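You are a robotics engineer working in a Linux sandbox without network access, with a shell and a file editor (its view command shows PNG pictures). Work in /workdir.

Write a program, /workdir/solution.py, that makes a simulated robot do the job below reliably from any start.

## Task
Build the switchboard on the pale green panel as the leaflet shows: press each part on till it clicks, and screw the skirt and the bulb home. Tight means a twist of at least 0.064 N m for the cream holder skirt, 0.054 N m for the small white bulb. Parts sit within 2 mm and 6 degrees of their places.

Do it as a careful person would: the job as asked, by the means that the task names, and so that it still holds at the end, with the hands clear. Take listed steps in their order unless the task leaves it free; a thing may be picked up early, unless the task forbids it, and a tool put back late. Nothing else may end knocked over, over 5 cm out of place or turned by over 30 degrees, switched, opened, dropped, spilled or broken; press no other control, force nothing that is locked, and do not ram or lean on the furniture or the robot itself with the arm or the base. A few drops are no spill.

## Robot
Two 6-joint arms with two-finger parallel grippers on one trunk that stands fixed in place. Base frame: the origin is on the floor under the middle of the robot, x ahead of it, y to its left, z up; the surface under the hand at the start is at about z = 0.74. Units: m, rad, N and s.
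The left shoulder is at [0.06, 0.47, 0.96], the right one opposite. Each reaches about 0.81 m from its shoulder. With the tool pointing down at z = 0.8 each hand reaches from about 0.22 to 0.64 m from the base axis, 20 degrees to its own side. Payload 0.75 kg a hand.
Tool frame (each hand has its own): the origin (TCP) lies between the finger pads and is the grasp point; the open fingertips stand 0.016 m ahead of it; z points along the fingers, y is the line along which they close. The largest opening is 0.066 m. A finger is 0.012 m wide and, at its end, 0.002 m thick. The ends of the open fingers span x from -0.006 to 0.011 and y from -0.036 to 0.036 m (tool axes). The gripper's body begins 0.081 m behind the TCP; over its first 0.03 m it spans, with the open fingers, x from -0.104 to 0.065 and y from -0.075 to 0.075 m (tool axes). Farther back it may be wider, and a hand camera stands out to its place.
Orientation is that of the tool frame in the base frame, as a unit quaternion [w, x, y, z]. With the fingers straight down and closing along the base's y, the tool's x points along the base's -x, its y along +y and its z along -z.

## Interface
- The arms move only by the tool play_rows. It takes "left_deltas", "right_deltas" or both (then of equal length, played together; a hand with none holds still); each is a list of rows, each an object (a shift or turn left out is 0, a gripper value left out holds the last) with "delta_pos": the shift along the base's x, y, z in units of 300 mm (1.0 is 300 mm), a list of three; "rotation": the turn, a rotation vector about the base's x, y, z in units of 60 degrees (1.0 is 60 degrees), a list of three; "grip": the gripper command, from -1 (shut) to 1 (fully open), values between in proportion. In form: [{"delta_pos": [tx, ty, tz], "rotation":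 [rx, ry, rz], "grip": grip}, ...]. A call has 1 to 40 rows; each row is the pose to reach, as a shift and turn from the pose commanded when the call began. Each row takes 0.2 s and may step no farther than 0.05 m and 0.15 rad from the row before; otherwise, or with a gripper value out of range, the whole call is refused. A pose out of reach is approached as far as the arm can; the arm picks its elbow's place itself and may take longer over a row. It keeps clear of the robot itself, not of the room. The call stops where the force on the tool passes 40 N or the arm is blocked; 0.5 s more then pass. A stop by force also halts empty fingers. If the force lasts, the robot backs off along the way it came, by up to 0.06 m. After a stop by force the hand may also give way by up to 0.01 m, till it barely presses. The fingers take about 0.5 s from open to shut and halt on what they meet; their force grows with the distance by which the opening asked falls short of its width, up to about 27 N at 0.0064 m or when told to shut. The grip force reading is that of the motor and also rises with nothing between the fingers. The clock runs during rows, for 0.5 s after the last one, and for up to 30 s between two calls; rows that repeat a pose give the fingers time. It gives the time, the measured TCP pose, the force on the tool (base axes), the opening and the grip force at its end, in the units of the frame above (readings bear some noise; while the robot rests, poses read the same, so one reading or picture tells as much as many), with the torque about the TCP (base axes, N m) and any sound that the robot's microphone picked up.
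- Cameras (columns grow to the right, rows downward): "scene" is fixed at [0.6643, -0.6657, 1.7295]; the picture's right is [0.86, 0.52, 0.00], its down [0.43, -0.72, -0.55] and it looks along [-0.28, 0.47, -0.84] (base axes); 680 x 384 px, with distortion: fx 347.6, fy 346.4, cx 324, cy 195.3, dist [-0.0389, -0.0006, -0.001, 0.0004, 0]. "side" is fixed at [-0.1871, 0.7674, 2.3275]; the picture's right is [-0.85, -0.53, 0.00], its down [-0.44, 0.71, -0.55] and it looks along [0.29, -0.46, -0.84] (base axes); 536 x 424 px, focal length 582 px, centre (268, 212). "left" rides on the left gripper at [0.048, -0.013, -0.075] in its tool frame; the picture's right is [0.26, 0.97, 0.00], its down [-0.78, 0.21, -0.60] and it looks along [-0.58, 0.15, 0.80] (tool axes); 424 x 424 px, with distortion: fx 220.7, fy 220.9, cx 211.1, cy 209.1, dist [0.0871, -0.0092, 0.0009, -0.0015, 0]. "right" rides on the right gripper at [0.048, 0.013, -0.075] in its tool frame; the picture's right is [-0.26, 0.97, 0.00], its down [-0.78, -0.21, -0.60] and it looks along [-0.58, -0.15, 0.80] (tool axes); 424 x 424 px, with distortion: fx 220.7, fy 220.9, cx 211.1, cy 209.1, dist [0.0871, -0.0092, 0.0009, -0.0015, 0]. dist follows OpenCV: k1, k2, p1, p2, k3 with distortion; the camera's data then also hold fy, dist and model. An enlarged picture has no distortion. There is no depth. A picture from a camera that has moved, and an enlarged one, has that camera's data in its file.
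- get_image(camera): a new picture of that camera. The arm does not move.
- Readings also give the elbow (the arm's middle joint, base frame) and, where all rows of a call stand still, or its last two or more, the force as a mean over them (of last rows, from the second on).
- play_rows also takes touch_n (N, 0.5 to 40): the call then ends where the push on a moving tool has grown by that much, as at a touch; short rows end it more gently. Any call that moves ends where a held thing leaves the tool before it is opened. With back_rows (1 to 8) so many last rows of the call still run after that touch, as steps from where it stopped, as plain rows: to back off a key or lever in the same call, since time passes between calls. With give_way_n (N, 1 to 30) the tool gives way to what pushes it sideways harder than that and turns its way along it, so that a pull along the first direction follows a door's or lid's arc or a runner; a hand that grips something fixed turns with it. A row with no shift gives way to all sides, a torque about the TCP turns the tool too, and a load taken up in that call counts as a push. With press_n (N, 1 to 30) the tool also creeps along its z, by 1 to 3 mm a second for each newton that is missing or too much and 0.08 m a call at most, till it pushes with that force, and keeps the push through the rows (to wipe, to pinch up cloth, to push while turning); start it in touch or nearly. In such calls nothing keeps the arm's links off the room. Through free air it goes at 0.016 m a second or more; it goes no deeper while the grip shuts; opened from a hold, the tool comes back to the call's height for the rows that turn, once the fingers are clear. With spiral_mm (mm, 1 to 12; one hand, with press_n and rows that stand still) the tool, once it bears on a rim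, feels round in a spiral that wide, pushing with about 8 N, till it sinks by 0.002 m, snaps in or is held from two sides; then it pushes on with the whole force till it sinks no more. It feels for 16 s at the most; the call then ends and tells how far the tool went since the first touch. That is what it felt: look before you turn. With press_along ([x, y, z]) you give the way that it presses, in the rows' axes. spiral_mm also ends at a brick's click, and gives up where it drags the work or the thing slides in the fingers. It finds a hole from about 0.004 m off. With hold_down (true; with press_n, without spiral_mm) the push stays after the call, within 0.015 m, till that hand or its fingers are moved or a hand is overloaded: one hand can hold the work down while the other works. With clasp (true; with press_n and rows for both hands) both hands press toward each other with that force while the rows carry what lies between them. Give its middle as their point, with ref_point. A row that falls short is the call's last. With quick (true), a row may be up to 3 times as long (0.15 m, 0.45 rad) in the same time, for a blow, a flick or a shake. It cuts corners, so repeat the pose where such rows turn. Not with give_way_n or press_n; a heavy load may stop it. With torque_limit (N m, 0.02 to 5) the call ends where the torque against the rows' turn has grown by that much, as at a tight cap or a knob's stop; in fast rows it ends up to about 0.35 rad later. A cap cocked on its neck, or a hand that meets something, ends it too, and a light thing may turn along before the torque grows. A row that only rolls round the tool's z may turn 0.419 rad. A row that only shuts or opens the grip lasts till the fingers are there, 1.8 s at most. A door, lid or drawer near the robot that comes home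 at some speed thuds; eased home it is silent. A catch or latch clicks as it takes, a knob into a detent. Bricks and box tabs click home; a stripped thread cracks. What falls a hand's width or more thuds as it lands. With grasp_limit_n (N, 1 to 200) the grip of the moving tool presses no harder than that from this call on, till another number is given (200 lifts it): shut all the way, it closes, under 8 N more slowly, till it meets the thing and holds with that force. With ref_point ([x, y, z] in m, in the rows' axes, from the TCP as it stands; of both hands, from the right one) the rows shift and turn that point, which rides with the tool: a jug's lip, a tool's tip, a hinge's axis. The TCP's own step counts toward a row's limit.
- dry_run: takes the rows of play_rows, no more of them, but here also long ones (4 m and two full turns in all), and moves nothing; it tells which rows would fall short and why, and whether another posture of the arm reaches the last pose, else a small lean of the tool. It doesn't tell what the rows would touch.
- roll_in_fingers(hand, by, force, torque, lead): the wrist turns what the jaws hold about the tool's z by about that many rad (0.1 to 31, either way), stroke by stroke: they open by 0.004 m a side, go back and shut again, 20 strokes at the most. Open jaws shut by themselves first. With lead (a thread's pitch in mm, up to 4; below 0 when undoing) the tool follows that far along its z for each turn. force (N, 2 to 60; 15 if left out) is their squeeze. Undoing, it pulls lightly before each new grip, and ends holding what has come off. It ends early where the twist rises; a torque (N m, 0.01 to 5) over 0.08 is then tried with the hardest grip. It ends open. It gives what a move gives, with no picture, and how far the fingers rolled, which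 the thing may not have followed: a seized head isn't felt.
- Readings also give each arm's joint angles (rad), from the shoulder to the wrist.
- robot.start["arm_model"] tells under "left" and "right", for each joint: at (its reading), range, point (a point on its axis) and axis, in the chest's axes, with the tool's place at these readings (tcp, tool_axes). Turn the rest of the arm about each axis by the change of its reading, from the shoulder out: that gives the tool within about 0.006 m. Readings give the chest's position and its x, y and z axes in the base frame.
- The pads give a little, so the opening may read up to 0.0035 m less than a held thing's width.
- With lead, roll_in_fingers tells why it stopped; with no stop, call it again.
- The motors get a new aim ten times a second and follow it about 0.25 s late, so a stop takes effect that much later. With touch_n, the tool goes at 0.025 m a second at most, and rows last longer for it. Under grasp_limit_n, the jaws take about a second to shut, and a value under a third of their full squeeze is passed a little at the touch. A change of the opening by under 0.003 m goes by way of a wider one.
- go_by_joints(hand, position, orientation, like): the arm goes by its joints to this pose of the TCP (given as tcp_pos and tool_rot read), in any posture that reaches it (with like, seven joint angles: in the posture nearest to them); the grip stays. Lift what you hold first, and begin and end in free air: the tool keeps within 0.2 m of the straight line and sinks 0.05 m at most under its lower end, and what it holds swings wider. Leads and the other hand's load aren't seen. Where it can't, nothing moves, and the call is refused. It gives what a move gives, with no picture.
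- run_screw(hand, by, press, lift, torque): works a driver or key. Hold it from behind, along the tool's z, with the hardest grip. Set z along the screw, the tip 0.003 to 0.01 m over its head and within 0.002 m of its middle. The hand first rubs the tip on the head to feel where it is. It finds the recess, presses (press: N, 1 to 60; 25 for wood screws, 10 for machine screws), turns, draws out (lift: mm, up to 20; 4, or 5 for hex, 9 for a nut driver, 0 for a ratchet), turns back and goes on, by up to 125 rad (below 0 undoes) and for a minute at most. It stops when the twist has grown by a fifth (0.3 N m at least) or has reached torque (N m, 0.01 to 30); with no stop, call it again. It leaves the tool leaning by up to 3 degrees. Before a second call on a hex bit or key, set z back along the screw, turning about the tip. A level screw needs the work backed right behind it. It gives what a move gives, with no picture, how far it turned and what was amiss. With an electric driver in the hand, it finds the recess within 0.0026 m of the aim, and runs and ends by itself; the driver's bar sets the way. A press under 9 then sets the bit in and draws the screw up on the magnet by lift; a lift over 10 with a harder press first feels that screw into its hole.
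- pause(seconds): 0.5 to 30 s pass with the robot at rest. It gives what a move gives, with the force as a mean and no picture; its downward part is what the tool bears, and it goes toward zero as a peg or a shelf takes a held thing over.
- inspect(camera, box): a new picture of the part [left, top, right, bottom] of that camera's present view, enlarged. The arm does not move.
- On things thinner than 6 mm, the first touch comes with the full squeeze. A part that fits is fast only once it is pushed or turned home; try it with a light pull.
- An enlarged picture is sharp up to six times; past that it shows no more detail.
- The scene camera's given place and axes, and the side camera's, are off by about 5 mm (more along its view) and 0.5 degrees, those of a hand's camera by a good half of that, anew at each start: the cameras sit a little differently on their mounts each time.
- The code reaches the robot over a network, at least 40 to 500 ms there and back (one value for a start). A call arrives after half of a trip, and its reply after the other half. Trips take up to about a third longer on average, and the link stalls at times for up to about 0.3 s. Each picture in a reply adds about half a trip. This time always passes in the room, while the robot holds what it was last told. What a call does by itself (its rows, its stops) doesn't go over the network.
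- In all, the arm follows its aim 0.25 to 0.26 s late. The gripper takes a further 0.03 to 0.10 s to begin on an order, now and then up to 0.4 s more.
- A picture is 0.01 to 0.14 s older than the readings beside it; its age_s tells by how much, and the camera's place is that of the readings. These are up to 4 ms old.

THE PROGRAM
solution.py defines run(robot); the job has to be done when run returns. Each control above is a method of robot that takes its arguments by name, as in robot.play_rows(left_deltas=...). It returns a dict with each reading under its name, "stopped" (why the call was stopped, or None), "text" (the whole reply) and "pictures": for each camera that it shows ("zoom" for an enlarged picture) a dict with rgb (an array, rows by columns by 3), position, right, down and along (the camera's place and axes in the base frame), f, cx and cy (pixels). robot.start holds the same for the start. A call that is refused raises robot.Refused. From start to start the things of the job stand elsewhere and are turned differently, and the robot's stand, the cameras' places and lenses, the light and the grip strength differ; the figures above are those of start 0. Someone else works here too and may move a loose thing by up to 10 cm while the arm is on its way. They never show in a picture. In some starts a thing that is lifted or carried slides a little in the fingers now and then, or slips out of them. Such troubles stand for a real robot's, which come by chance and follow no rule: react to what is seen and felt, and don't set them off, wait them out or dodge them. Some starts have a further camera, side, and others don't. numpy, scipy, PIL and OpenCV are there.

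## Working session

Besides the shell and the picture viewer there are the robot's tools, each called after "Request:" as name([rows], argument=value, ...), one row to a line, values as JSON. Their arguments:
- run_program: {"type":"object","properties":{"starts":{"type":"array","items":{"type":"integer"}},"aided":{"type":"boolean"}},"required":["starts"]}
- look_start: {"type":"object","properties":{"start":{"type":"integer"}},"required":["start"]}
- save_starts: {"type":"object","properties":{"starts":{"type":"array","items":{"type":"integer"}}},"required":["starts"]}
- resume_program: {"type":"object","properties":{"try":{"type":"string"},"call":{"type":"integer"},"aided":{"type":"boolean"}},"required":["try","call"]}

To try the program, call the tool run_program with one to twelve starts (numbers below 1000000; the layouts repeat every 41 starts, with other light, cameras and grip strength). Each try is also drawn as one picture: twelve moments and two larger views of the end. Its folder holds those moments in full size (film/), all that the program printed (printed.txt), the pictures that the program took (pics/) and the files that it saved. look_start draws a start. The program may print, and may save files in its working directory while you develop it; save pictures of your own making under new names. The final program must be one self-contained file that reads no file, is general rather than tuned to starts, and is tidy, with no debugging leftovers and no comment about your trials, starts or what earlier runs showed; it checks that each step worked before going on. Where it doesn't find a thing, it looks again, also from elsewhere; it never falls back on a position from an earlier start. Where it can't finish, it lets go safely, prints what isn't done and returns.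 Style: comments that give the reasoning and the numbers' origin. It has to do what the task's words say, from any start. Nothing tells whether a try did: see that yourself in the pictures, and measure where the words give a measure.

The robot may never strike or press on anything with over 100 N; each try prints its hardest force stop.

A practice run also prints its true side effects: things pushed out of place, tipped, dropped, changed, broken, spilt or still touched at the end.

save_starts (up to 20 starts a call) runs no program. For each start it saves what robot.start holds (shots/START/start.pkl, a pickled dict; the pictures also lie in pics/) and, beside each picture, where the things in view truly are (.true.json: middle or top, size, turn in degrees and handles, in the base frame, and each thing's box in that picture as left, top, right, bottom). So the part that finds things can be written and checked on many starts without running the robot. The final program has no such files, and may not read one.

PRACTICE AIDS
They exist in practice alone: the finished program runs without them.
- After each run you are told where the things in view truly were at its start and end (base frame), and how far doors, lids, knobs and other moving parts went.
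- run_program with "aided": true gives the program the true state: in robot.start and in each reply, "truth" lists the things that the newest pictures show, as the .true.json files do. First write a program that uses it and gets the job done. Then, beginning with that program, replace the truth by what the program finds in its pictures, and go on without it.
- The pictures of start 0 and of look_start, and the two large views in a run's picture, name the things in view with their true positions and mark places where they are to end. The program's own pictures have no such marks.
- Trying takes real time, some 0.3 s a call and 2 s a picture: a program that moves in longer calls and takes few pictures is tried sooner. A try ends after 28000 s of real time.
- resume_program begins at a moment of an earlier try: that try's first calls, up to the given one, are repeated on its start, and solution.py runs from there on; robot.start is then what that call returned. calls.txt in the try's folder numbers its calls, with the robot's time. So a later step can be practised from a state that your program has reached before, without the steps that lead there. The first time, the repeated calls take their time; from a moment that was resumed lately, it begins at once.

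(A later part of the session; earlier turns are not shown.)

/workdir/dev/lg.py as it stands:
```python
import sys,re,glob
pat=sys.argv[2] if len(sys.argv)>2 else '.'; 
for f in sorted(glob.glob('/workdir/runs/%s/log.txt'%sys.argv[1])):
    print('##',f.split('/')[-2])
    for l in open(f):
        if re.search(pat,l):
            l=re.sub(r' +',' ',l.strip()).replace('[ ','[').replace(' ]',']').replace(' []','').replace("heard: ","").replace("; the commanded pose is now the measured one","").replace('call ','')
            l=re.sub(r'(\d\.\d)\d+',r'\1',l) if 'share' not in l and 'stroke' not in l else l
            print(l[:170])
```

```bash
cd /workdir && python3 dev/lg.py '020_start6' '.' | sed -n "/===== ('lamp/,/===== ('lens/p" | cut -c1-100 | grep -v "see\b\|plan\|lying" | head -42;  python3 dev/lg.py '020_start3' '.' | sed -n "/===== ('lamp/,\$p" | cut -c1-130 | head -14
```

```text
===== ('lamp body', 'lamp body', 0, 4)
at [0.6 0.2 0.3] [4.7 -2.4 5.8]
077_held share 0.76 w 16.6 [0.41 1.58 -0.58] [-0.08 -1.81 -0.05]
078_held share 0.73 w 16.6 [-0.05 0.11 -0.1] [-0.46 -0.29 -0.22]
079_panel share 0.68 [1.18 -1.19 -0.31] [0.21 -0.02 -0.12]
near [-1.5 1.6 8.7] [-0.2 -0.7 -0.0] [-15.8 18.5 4.9] 16.6
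080_held share 0.75 w 16.6 [-0.03 0.08 0.01] [-0.63 -0.33 -0.3]
081_panel share 0.61 [1.15 -1.41 0.02] [0.2 -0.01 -0.18]
step [-1.5 1.3 4.1] [0.0 -0.8 0.1] [-14.1 16.9 4.6] 16.6
mouth [-0.1 -0.5 6.6] [-0.1 -0.3 -0.0] [-13.5 16.7 -0.1] 16.6
in0 [0.8 -0.7 5.7] [-0.1 0.0 -0.0] [4.2 -6.6 4.5] 16.6
in0 [0.8 -0.2 4.8] [-0.1 0.0 -0.0] [4. -4.4 5.] 16.6
in0 [1.7 -1.2 4.9] [-0.1 0.4 -0.1] [7.1 -8.3 7.2] 16.6
in1 [1.7 -1.4 4.9] [0.1 0.5 -0.1] [-2.1 1.3 5.2] 16.6
in2 [1.7 -1.2 4.9] [-0.1 0.5 -0.2] [6.2 -6.7 6.3] 16.6
in3 [1.4 -1.6 5.0] [0.0 0.3 -0.1] [-16.9 22.2 6.3] 16.6
in4 [1.4 -1.8 5.0] [0.1 0.3 -0.2] [-8.3 8. 6.1] 16.6
in5 [1.5 -1.5 4.8] [0.1 0.3 -0.0] [13.1 -16.6 5.7] 16.6
F4 [0.0 0.1 -0.0] [-10.4 11.8 7.7]
F8 [-0.1 0.3 -0.2] [13.5 -15.9 11.1]
F12 [-3.3 1.5 -3.6] [3.3 -2.1 13.3]
F16 [-4.0 1.9 -3.7] [1.9 -0.6 15.6]
F20 [-4.4 2.9 -3.8] [5.4 -3.5 18.4]
F24 [-4.9 3.3 -4.2] [7.4 -4.9 17.9]
relaxed [-4.4 1.0 0.2] [2.2 -1.5 1.4] [6.7 -7.1 0.1] 16.6
TROUBLE the lamp body did not click press_on>press_on
082_held share 0.68 w 16.6 [-0.32 0.18 -0.08] [-0.27 -0.45 -0.13]
TROUBLE no free way for the hand press_on>press_on>line_up>bring>travel>find_way
083_held share 0.69 w 16.6 [-0.1 0.04 0.14] [-0.37 0.09 -0.18]
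place: direct inf via 0.3 + 8.4 [0.2 0.0 0.7] up 1.0
084_held share 0.67 w 16.6 [-0.19 0.01 0.22] [-0.55 0.88 -0.25]
down [1.0 -1.0 -0.2] [1.5 -1.5 7.]
at [0.1 -0.3 -0.9] [-4. -6.7 -1.1]
088_held share 0.76 w 16.6 [-0.69 -0.25 -0.6] [-0.25 0.39 0.09]
wide 0.5 -> 0.5
089_held share 0.52 w 16.6 [0.15 -0. -0.24] [0.05 -0.97 -0.02]
090_panel share 0.67 [1.1 -0.59 -0.] [0.08 -0.03 0.1]
near [-0.7 -0.9 11.4] [0.0 0.4 0.1] [-17.6 -20.3 1.9] 16.6
091_held share 0.54 w 16.6 [-0.02 0.06 -0.06] [-0.04 -0.27 0.01]
092_panel share 0.72 [0.94 -0.66 -0.05] [-0.12 0.15 0.22]
step [0.0 0.7 9.3] [0.2 -0.1 0.0] [-17.6 -21.6 2.7] 16.6
step [0.1 0.8 8.2] [0.2 -0.2 0.0] [-5.5 -7.8 3.1] 16.6
===== ('lamp body', 'lamp body', 0, 4)
057_see lamp body 0 q0.4 (650 157)
058_see
plan left total 9.9 take 1.1 pinch [0. 0. 14.5] lean in part 30 -1.0 w 18
059_lying share 0.01 [-0.28 -0.06 -0.04]
TROUBLE the lamp body is not where it was take>see_lying
060_again share 0.57 [0.72 -0. -0.88]
061_see switch 13 q0.7 (622 33); lamp body 0 q0.5 (699 132)
062_see
063_see lamp body 0 q0.5 (698 133)
064_see
TROUBLE no grasp takes the lamp body to its seat taking>taking
065_again share 0.56 [0.35 -0.03 -0.82]
066_see bush 90 q0.2 (699 132)
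```

```bash
cd /workdir
python3 - <<'EOF'
import json,glob,numpy as np
R=[]
for s in range(40):
    seen={}
    for f in glob.glob('shots/%d/pics/*scene.true.json'%s)+glob.glob('shots/%d/*scene.true.json'%s):
        d=json.load(open(f)); T=d if isinstance(d,list) else d.get('things',d)
        for t in T:
            m=np.array(t['middle']); r=min(np.hypot(m[0]-.06,m[1]-y) for y in(.47,-.47)); R.append((round(r,3),s,t['name'],m.tolist()))
R.sort(reverse=True); print(len(R)); [print(r) for r in R[:14]]; print(np.histogram([r[0] for r in R],np.arange(.6,.76,.01)))
print(sorted([r[3][0] for r in R])[-10:], sorted([r[3][0] for r in R])[:5])
EOF
grep -n "range" start0/*.txt 2>/dev/null | head -2; python3 -c "
import pickle; s=pickle.load(open('/workdir/shots/0/start.pkl','rb')); print(s['arm_model']['right']['range'])"
```

```text
[[-3.05433, 3.05433], [-1.81514, 1.22173], [0.0, 0.0], [0.03491, 3.10669], [-3.05433, 3.05433], [-1.8326, 2.19911], [-3.05433, 3.05433]]Traceback (most recent call last):
  File "<stdin>", line 8, in <module>
KeyError: 'middle'
```

```bash
cd /workdir && wc -l src/*.py dev/*.py && cat build.py
```

```text
   118 src/a_geometry.py
   276 src/b_arm.py
   100 src/c_panel.py
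   159 src/d_shapes.py
   107 src/d_table.py
   167 src/e_room.py
   204 src/f_find.py
    90 src/f_fit.py
   207 src/g_plan.py
   178 src/h_work.py
   158 src/i_sight.py
   199 src/j_hands.py
    93 src/k_screw.py
    96 src/l_job.py
    74 dev/ba0.py
     1 dev/cfg.py
    25 dev/col0.py
    19 dev/det0.py
    16 dev/feas0.py
    10 dev/fine0.py
    21 dev/fine1.py
    20 dev/fine2.py
    20 dev/fine3.py
    52 dev/fit0.py
    48 dev/fit1.py
    33 dev/fit2.py
    64 dev/fit3.py
    29 dev/fit4.py
    17 dev/fit5.py
    15 dev/fit6.py
    24 dev/grip0.py
    55 dev/harness.py
    83 dev/kin0.py
    27 dev/lag0.py
     8 dev/leaf0.py
    11 dev/leaf1.py
     9 dev/lg.py
  2149 dev/lib.py
    37 dev/m_cal.py
    49 dev/m_data.py
    15 dev/m_fine.py
    16 dev/m_fine2.py
    39 dev/m_ins.py
    12 dev/m_job.py
    54 dev/m_latch.py
    46 dev/m_latch2.py
    21 dev/m_probe.py
    24 dev/m_pull.py
    31 dev/m_screw.py
    22 dev/m_screw2.py
    17 dev/m_stiff.py
    17 dev/mosaic.py
     7 dev/ov.py
     9 dev/ov2.py
    31 dev/panels.py
    21 dev/shapes0.py
    10 dev/show9.py
    32 dev/util.py
  5492 total
import glob,sys,re
src=''.join(open(f).read().rstrip('\n')+'\n\n\n' for f in sorted(glob.glob('/workdir/src/*.py'))).rstrip('\n')+'\n'
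clean=''.join(l for l in src.splitlines(True) if not l.rstrip().endswith('#DEV'))
open('/workdir/dev/lib.py','w').write(clean)
if len(sys.argv)>1: src+='\n\n'+open('/workdir/dev/harness.py').read()+''.join('\n\n'+open(f).read() for f in sys.argv[1:])
else: src=clean
open('/workdir/solution.py','w').write(src); compile(src,'solution.py','exec')
```

```bash
cd /workdir && cat src/a_geometry.py src/b_arm.py
```

```text
import itertools

import cv2
import numpy as np
from scipy.optimize import least_squares
from scipy.spatial.transform import Rotation

MM = 0.001
DEG = np.pi / 180
UP = np.array([0.0, 0.0, 1.0])


# ---------------------------------------------------------------------------------------------
# Poses and pictures
# ---------------------------------------------------------------------------------------------

def spin(axis, angle):
    """Turn about the x (0), y (1) or z (2) axis; `angle` may be an array."""
    angle = np.asarray(angle, float)
    i, j = (axis + 1) % 3, (axis + 2) % 3
    m = np.zeros(angle.shape + (3, 3))
    m[..., axis, axis] = 1
    m[..., i, i] = m[..., j, j] = np.cos(angle)
    m[..., j, i] = np.sin(angle)
    m[..., i, j] = -m[..., j, i]
    return m


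def turn(vector):
    return Rotation.from_rotvec(vector).as_matrix()


def turn_vector(matrix):
    return Rotation.from_matrix(matrix).as_rotvec()


def frame(rotation=np.eye(3), position=(0, 0, 0)):
    """4 x 4 pose; both arguments may carry leading array axes."""
    rotation, position = np.asarray(rotation, float), np.asarray(position, float)
    t = np.zeros(np.broadcast_shapes(rotation.shape[:-2], position.shape[:-1]) + (4, 4))
    t[..., :3, :3], t[..., :3, 3], t[..., 3, 3] = rotation, position, 1
    return t


def inverse(t):
    back = np.swapaxes(t[..., :3, :3], -1, -2)
    return frame(back, -(back @ t[..., :3, 3:])[..., 0])


def carry(t, points):
    """Points (n x 3) taken through one pose or through a stack of poses."""
    return np.asarray(points, float) @ np.swapaxes(t[..., :3, :3], -1, -2) + t[..., None, :3, 3]


def carry_faces(t, faces):
    return carry(t, faces.reshape(-1, 3)).reshape(-1, 4, 3)


def shifted(t, offset):
    return frame(t[..., :3, :3], t[..., :3, 3] + offset)


def unit(v):
    v = np.asarray(v, float)
    return v / np.maximum(np.linalg.norm(v, axis=-1, keepdims=True), 1e-12)


def angle_between(a, b):
    return np.arccos(np.clip(np.sum(unit(a) * unit(b), -1), -1, 1))


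def gap(a, b):
    """Distance and angle from one pose to another."""
    return (np.linalg.norm(a[:3, 3] - b[:3, 3]),
            np.linalg.norm(turn_vector(a[:3, :3] @ b[:3, :3].T)))


def blend(a, b, share):
    rotation = turn(share * turn_vector(b[:3, :3] @ a[:3, :3].T)) @ a[:3, :3]
    return frame(rotation, a[:3, 3] + share * (b[:3, 3] - a[:3, 3]))


def camera_pose(picture):
    u, _, vt = np.linalg.svd(np.array([picture[k] for k in ("right", "down", "along")]).T)
    return frame(u @ vt, picture["position"])


class View:
    """An enlarged picture (these have no distortion) with the pose of its camera."""

    def __init__(self, picture, pose):
        self.rgb = np.asarray(picture["rgb"])
        self.f = float(picture["f"])
        self.centre = np.array([picture["cx"], picture["cy"]], float)
        self.size = np.array(self.rgb.shape[1::-1])
        self.pose = pose

    @property
    def eye(self):
        return self.pose[:3, 3]

    def project(self, points):
        """Pixels and depths of points in the base frame."""
        c = (points - self.eye) @ self.pose[:3, :3]
        depth = np.maximum(c[..., 2], 1e-4)
        return c[..., :2] * (self.f / depth)[..., None] + self.centre, depth

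    def contains(self, pixels, margin=0):
        return ((pixels >= margin) & (pixels <= self.size - 1 - margin)).all(-1)

    def rays(self, pixels):
        flat = (np.asarray(pixels, float) - self.centre) / self.f
        return np.concatenate([flat, np.ones_like(flat[..., :1])], -1) @ self.pose[:3, :3].T

    def on_level(self, pixels, z):
        """Where the pixels' rays meet the level plane at height z."""
        rays = self.rays(pixels)
        return self.eye + rays * ((z - self.eye[2]) / np.minimum(rays[..., 2], -1e-6))[..., None]
# ---------------------------------------------------------------------------------------------
# The arms
# ---------------------------------------------------------------------------------------------

# Link lengths from robot.start["arm_model"]. The left arm is the right one with joints 1, 4 and
# 6 counted the other way round, so one set of formulas serves both.
UPPER_ARM, ELBOW_BEND = np.hypot(0.06, 0.3), np.arctan2(0.06, 0.3)
FOREARM, HAND = 0.3, 0.1998
# The joints' ranges, less room for calibration offsets and lag. The elbow and the wrist pitch
# also keep off their straight positions, where friction alone reads as 40 N.
JOINT_LOW = np.array([-2.9, -1.7, 0.74, -2.9, 0.25, -2.9])
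JOINT_HIGH = np.array([2.9, 1.16, 2.9, 2.9, 2.1, 2.9])
# Friction and the arm's weight leave each joint off its aim: by the first row after it has moved
# forward, by the second after it has moved back. Small steps to and fro show these figures,
# which only start the running estimate in Arm.
LAG = np.array([[-0.14, 0.37, 0.2, -0.11, -0.08, -0.08], [0.14, 2.8, 0.7, 0.11, 0.2, 0.08]]) * DEG
# The arm trembles as it moves, so in steps smaller than these a joint lags less than that.
TREMBLE = np.array([0.05, 0.02, 0.15, 0.15, 0.18, 0.12]) * DEG
# The servos' stiffness in N m a radian: pressing on the board showed about 290 for the shoulder,
# and the others stand to it as is usual for this kind of arm.
STIFFNESS = np.array([45, 290, 250, 11, 40, 11])
DOWNWARD = np.diag([-1.0, 1.0, -1.0])
FULL_OPENING = 0.066


def forward(q, shoulder):
    """Tool pose(s) at joint angles q."""
    q = np.moveaxis(np.asarray(q, float), -1, 0)
    upper, fore = q[1] + ELBOW_BEND, q[1] + q[2]
    out = UPPER_ARM * np.sin(upper) + FOREARM * np.sin(fore)
    wrist = np.stack([out * np.cos(q[0]), out * np.sin(q[0]),
                      UPPER_ARM * np.cos(upper) + FOREARM * np.cos(fore)], -1)
    rotation = spin(2, q[0]) @ spin(1, fore) @ spin(2, q[3]) @ spin(1, q[4]) @ spin(2, q[5])
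    return frame(rotation, shoulder + wrist + HAND * rotation[..., 2])


def backward(tool, shoulder):
    """Joint angles (elbow up, wrist pitched down) for tool pose(s); too far gives a straight arm."""
    x, y, z = np.moveaxis(tool[..., :3, 3] - HAND * tool[..., :3, 2] - shoulder, -1, 0)
    cosine = (x * x + y * y + z * z - UPPER_ARM ** 2 - FOREARM ** 2) / (2 * UPPER_ARM * FOREARM)
    elbow = np.arccos(np.clip(cosine, -1, 1))
    upper = (np.arctan2(np.hypot(x, y), z)
             - np.arctan2(FOREARM * np.sin(elbow), UPPER_ARM + FOREARM * np.cos(elbow)))
    waist = np.arctan2(y, x)
    m = np.swapaxes(spin(2, waist) @ spin(1, upper + elbow), -1, -2) @ tool[..., :3, :3]
    return np.stack([waist, upper - ELBOW_BEND, elbow + ELBOW_BEND,
                     np.arctan2(m[..., 1, 2], m[..., 0, 2]),
                     np.arccos(np.clip(m[..., 2, 2], -1, 1)),
                     np.arctan2(m[..., 2, 1], -m[..., 2, 0])], -1)


def grip_for(opening):
    return float(np.clip(2 * opening / FULL_OPENING - 1, -1, 1))


class Trouble(Exception):
    """A step has gone wrong in a way that another try may put right."""


class Arm:
    """One arm, addressed in true joint angles: the readings plus the calibrated offsets."""

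    def __init__(self, robot, name):
        self.robot, self.name = robot, name
        self.side = 1 if name == "left" else -1
        start = robot.start
        self.shoulder = np.array(start["arm_model"][name]["point"][1]) + start["chest position"]
        self.lens, self.snaps, self.pops = start["pictures"][name], 0, 0
        self.note(start)
        self.given_mount = inverse(self.read_pose) @ camera_pose(self.lens)
        self.mount = self.given_mount
        self.offsets = np.zeros(6)
        self.base = np.eye(4)
        self.aim = self.read.copy()
        self.grip = 1.0
        self.lag = LAG.copy()

    def note(self, reply):
        """Take over the readings of a reply."""
        def value(key):
            return np.array(reply[f"{self.name}_{key}"], float)

        rotation = Rotation.from_quat(np.roll(value("tool_rot"), -1)).as_matrix()
        self.read_pose = frame(rotation, value("tcp_pos"))
        self.read = backward(self.read_pose, self.shoulder)
        self.force, self.torque = value("ft_force"), value("wrist_torque")
        self.width, self.squeeze = float(value("width")), float(value("finger_force"))
        self.reply = reply
        self.listen(reply)

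    def listen(self, reply):
        """A catch snaps as it takes, and pops as it lets go."""
        heard = " ".join(line for line in reply["text"].splitlines() if line.startswith("heard"))
        self.snaps += heard.count("snap")
        self.pops += heard.count("pop")

    # ----- kinematics

    @property
    def q(self):
        return self.read + self.offsets

    @property
    def pose(self):
        return self.pose_at(self.q)

    def pose_at(self, q):
        return self.base @ forward(q, self.shoulder)

    def joints_for(self, tool):
        return backward(inverse(self.base) @ tool, self.shoulder)

    def room(self, q):
        """How far (rad) joint angles are from the nearest limit; below 0 they are out of range."""
        read = q - self.offsets
        return np.minimum(read - JOINT_LOW, JOINT_HIGH - read).min(-1)

    def jacobian(self, q):
        here, moved = self.pose_at(q), self.pose_at(q + 1e-6 * np.eye(6))
        return np.hstack([moved[:, :3, 3] - here[:3, 3],
                          turn_vector(moved[:, :3, :3] @ here[:3, :3].T)]).T / 1e-6

    # ----- moving

    def play(self, aims, grips=None, **options):
        """Send the joint aims as rows, splitting steps that are too long for one row."""
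        grips = [self.grip] * len(aims) if grips is None else grips
        steps, last = [], self.aim
        for aim, grip in zip(aims, grips):
            distance, angle = gap(forward(last, self.shoulder), forward(aim, self.shoulder))
            count = int(max(distance / 0.046, angle / 0.138)) + 1
            steps += [(last + (aim - last) * (k + 1) / count, grip) for k in range(count)]
            last = aim
        for first in range(0, len(steps), 40):
            origin, rows = forward(self.aim, self.shoulder), []
            for aim, grip in steps[first:first + 40]:
                tool = forward(aim, self.shoulder)
                rotation = turn_vector(tool[:3, :3] @ origin[:3, :3].T)
                rows.append({"delta_pos": ((tool[:3, 3] - origin[:3, 3]) / 0.3).tolist(),
                             "rotation": (rotation / (60 * DEG)).tolist(), "grip": float(grip)})
            self.note(self.robot.play_rows(**{f"{self.name}_deltas": rows}, **options))
            self.aim, self.grip = aim, grip
            if self.reply["stopped"]:
                # The robot has dropped the rest of the rows; it now aims about where it is.
                self.aim = self.read.copy()
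                return self.reply["stopped"]
            if "out of reach" in self.reply["text"]:
                # The rows fell short, so the robot's aim is no longer known: set it afresh.
                self.jump(self.q)
                return "out of reach"
        return None

    def lag_after(self, ways):
        """The lag of joints that have moved forward (1), back (-1) or not at all (0)."""
        return (self.lag[0] * (1 + ways) + self.lag[1] * (1 - ways)) / 2

    def aims_for(self, path):
        """Aims that lead each joint by its lag, and the way each joint moves last."""
        aims, last, ways = [], self.q, np.zeros(6)
        for q in path:
            ways, last = np.clip(ways + (q - last) / TREMBLE, -1, 1), q
            aims.append(q - self.offsets - self.lag_after(ways))
        return aims, ways

    def follow(self, path, rest=1, opening=None, free=True):
        """Go along true joint angles, then stand still for `rest` rows.

        A move through free air also tells how the joints lag in this posture.
        """
        aims, ways = self.aims_for(path)
        aims += [aims[-1]] * rest
        stopped = self.play(aims, None if opening is None else [grip_for(opening)] * len(aims))
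        if stopped:
            raise Trouble(stopped)
        if free and rest:
            # About half of each surprise is mere tremble. The shoulder's band is so wide that
            # a move shows only the edge it has run along.
            shares = np.full((2, 6), 0.35)
            shares[:, 1] = 0.5 * (ways[1] == np.array([1, -1]))
            self.lag += shares * np.clip(self.read - self.aim - self.lag_after(ways), -0.8 * DEG, 0.8 * DEG)

    def joint_line(self, start, goal):
        """Joint angles from start to goal, a row apart."""
        fine = start + np.linspace(0, 1, 9)[:, None] * (goal - start)
        tools = self.pose_at(fine)
        distance, angle = np.max([gap(a, b) for a, b in zip(tools, tools[1:])], 0) * 8
        count = int(max(distance / 0.038, angle / 0.115, np.abs(goal - start).max() / 0.2)) + 1
        return [start + (goal - start) * (k + 1) / count for k in range(count)]

    def straight_line(self, start, goal, step=0.02):
        """Joint angles along a straight way of the tool."""
        distance, angle = gap(start, goal)
        count = int(max(distance / step, angle / 0.1)) + 1
        return list(self.joints_for(np.array([blend(start, goal, (k + 1) / count)
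                                              for k in range(count)])))

    def move(self, goal, step=0.02, free=True):
        self.follow(self.straight_line(self.pose, goal, step), free=free)

    def open_to(self, opening, **options):
        """Move the fingers alone; 0 shuts them on what is between them."""
        self.play([self.aim] * 2, [grip_for(opening)] * 2, **options)

    def relax(self):
        """Aim where the arm is, so that it pushes on nothing and won't spring when it lets go."""
        self.play([self.read - self.lag.mean(0)])

    def raised(self, q, height):
        """Joint angles with the tool higher. The shoulder alone does it, which always works."""
        out = np.linalg.norm((self.pose_at(q)[:3, 3] - self.shoulder)[:2])
        return q - np.eye(6)[1] * height / max(out, 0.25)

    def astray(self, goal, point=np.zeros(3)):
        """Where a point of the tool is, counted from where it is at the goal."""
        return carry(self.pose - goal, point[None])[0]

    def steer(self, goal, point=np.zeros(3), free=True):
        """A step of a few millimetres, in which the point's place on the level matters most."""
        pose, jacobian = self.pose, self.jacobian(self.q)
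        jacobian[:3] += np.cross(jacobian[3:].T, pose[:3, :3] @ point).T
        error = np.r_[-self.astray(goal, point), turn_vector(goal[:3, :3] @ pose[:3, :3].T)]
        allowed = np.array([0.15 * MM, 0.15 * MM, 0.5 * MM, 0.5 * DEG, 0.5 * DEG, 0.3 * DEG])
        # The elbow is the least exact joint, so it is spared. The shoulder overshoots when it
        # turns back, so it is held still unless the tool is much too low.
        for shoulder in (1.5, 1e-4):
            effort = np.diag(1 / (np.array([1.5, shoulder, 0.5, 1.5, 1.5, 1.5]) * DEG))
            step = np.linalg.lstsq(np.vstack([jacobian / allowed[:, None], effort]),
                                   np.r_[error / allowed, np.zeros(6)], rcond=None)[0]
            if not -0.3 * DEG < step[1] < 0.03 * DEG:
                break
        self.follow([self.q + step], free=free)

    def settle(self, goal, point=np.zeros(3), within=0.7 * MM, tries=4):
        """Work off what friction left of the way, to `within` on the level and 1.5 mm in height."""
        for _ in range(tries):
            left = self.astray(goal, point)
            if np.linalg.norm(left[:2]) < within and -3 * MM < left[2] < 1.5 * MM and gap(self.pose, goal)[1] < 1.2 * DEG:
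                break
            self.steer(goal, point)
        return np.linalg.norm(self.astray(goal, point))

    def jump(self, q):
        """Go by the robot's own joint move, after which the aim is known exactly."""
        aim = q - self.offsets
        tool = forward(aim, self.shoulder)
        like = np.insert(aim * [-self.side, 1, 1, -self.side, 1, -self.side], 2, 0)
        orientation = np.roll(Rotation.from_matrix(tool[:3, :3]).as_quat(), 1)
        self.note(self.robot.go_by_joints(hand=self.name, position=tool[:3, 3].tolist(),
                                          orientation=orientation.tolist(), like=like.tolist()))
        self.aim = aim

    # ----- looking

    def look(self, points=None, margin=1.15):
        """An enlarged picture round the given points (the whole view without them)."""
        size = self.lens["rgb"].shape[0]
        middle, half = np.full(2, size / 2), size / 2
        if points is not None:
            c = carry(inverse(self.pose @ self.mount), points)
            flat = np.clip(c[:, :2] / np.maximum(c[:, 2:], 1e-3), -1.2, 1.2)
            r2 = (flat ** 2).sum(1, keepdims=True)
            k1, k2 = self.lens["dist"][:2]
            pixels = (flat * (1 + k1 * r2 + k2 * r2 ** 2) * self.lens["f"]
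                      + [self.lens["cx"], self.lens["cy"]]).clip(0, size)
            # Enlarging more than six times adds no detail.
            half = np.clip(np.ptp(pixels, axis=0).max() / 2 * margin, size / 12, size / 2)
            middle = np.clip((pixels.min(0) + pixels.max(0)) / 2, half, size - half)
        box = np.clip(np.round(np.r_[middle - half, middle + half]), 0, size).astype(int)
        reply = self.robot.inspect(camera=self.name, box=box.tolist())
        picture = reply["pictures"]["zoom"]
        self.listen(reply)
        read = backward(camera_pose(picture) @ inverse(self.given_mount), self.shoulder)
        view = View(picture, self.pose_at(read + self.offsets) @ self.mount)
        view.read, view.tool, view.width = read, self.pose_at(read + self.offsets), self.width
        view.screens, view.doubt = carry_faces(view.tool, finger_faces(self.width)), 1.0 * MM
        return view
```

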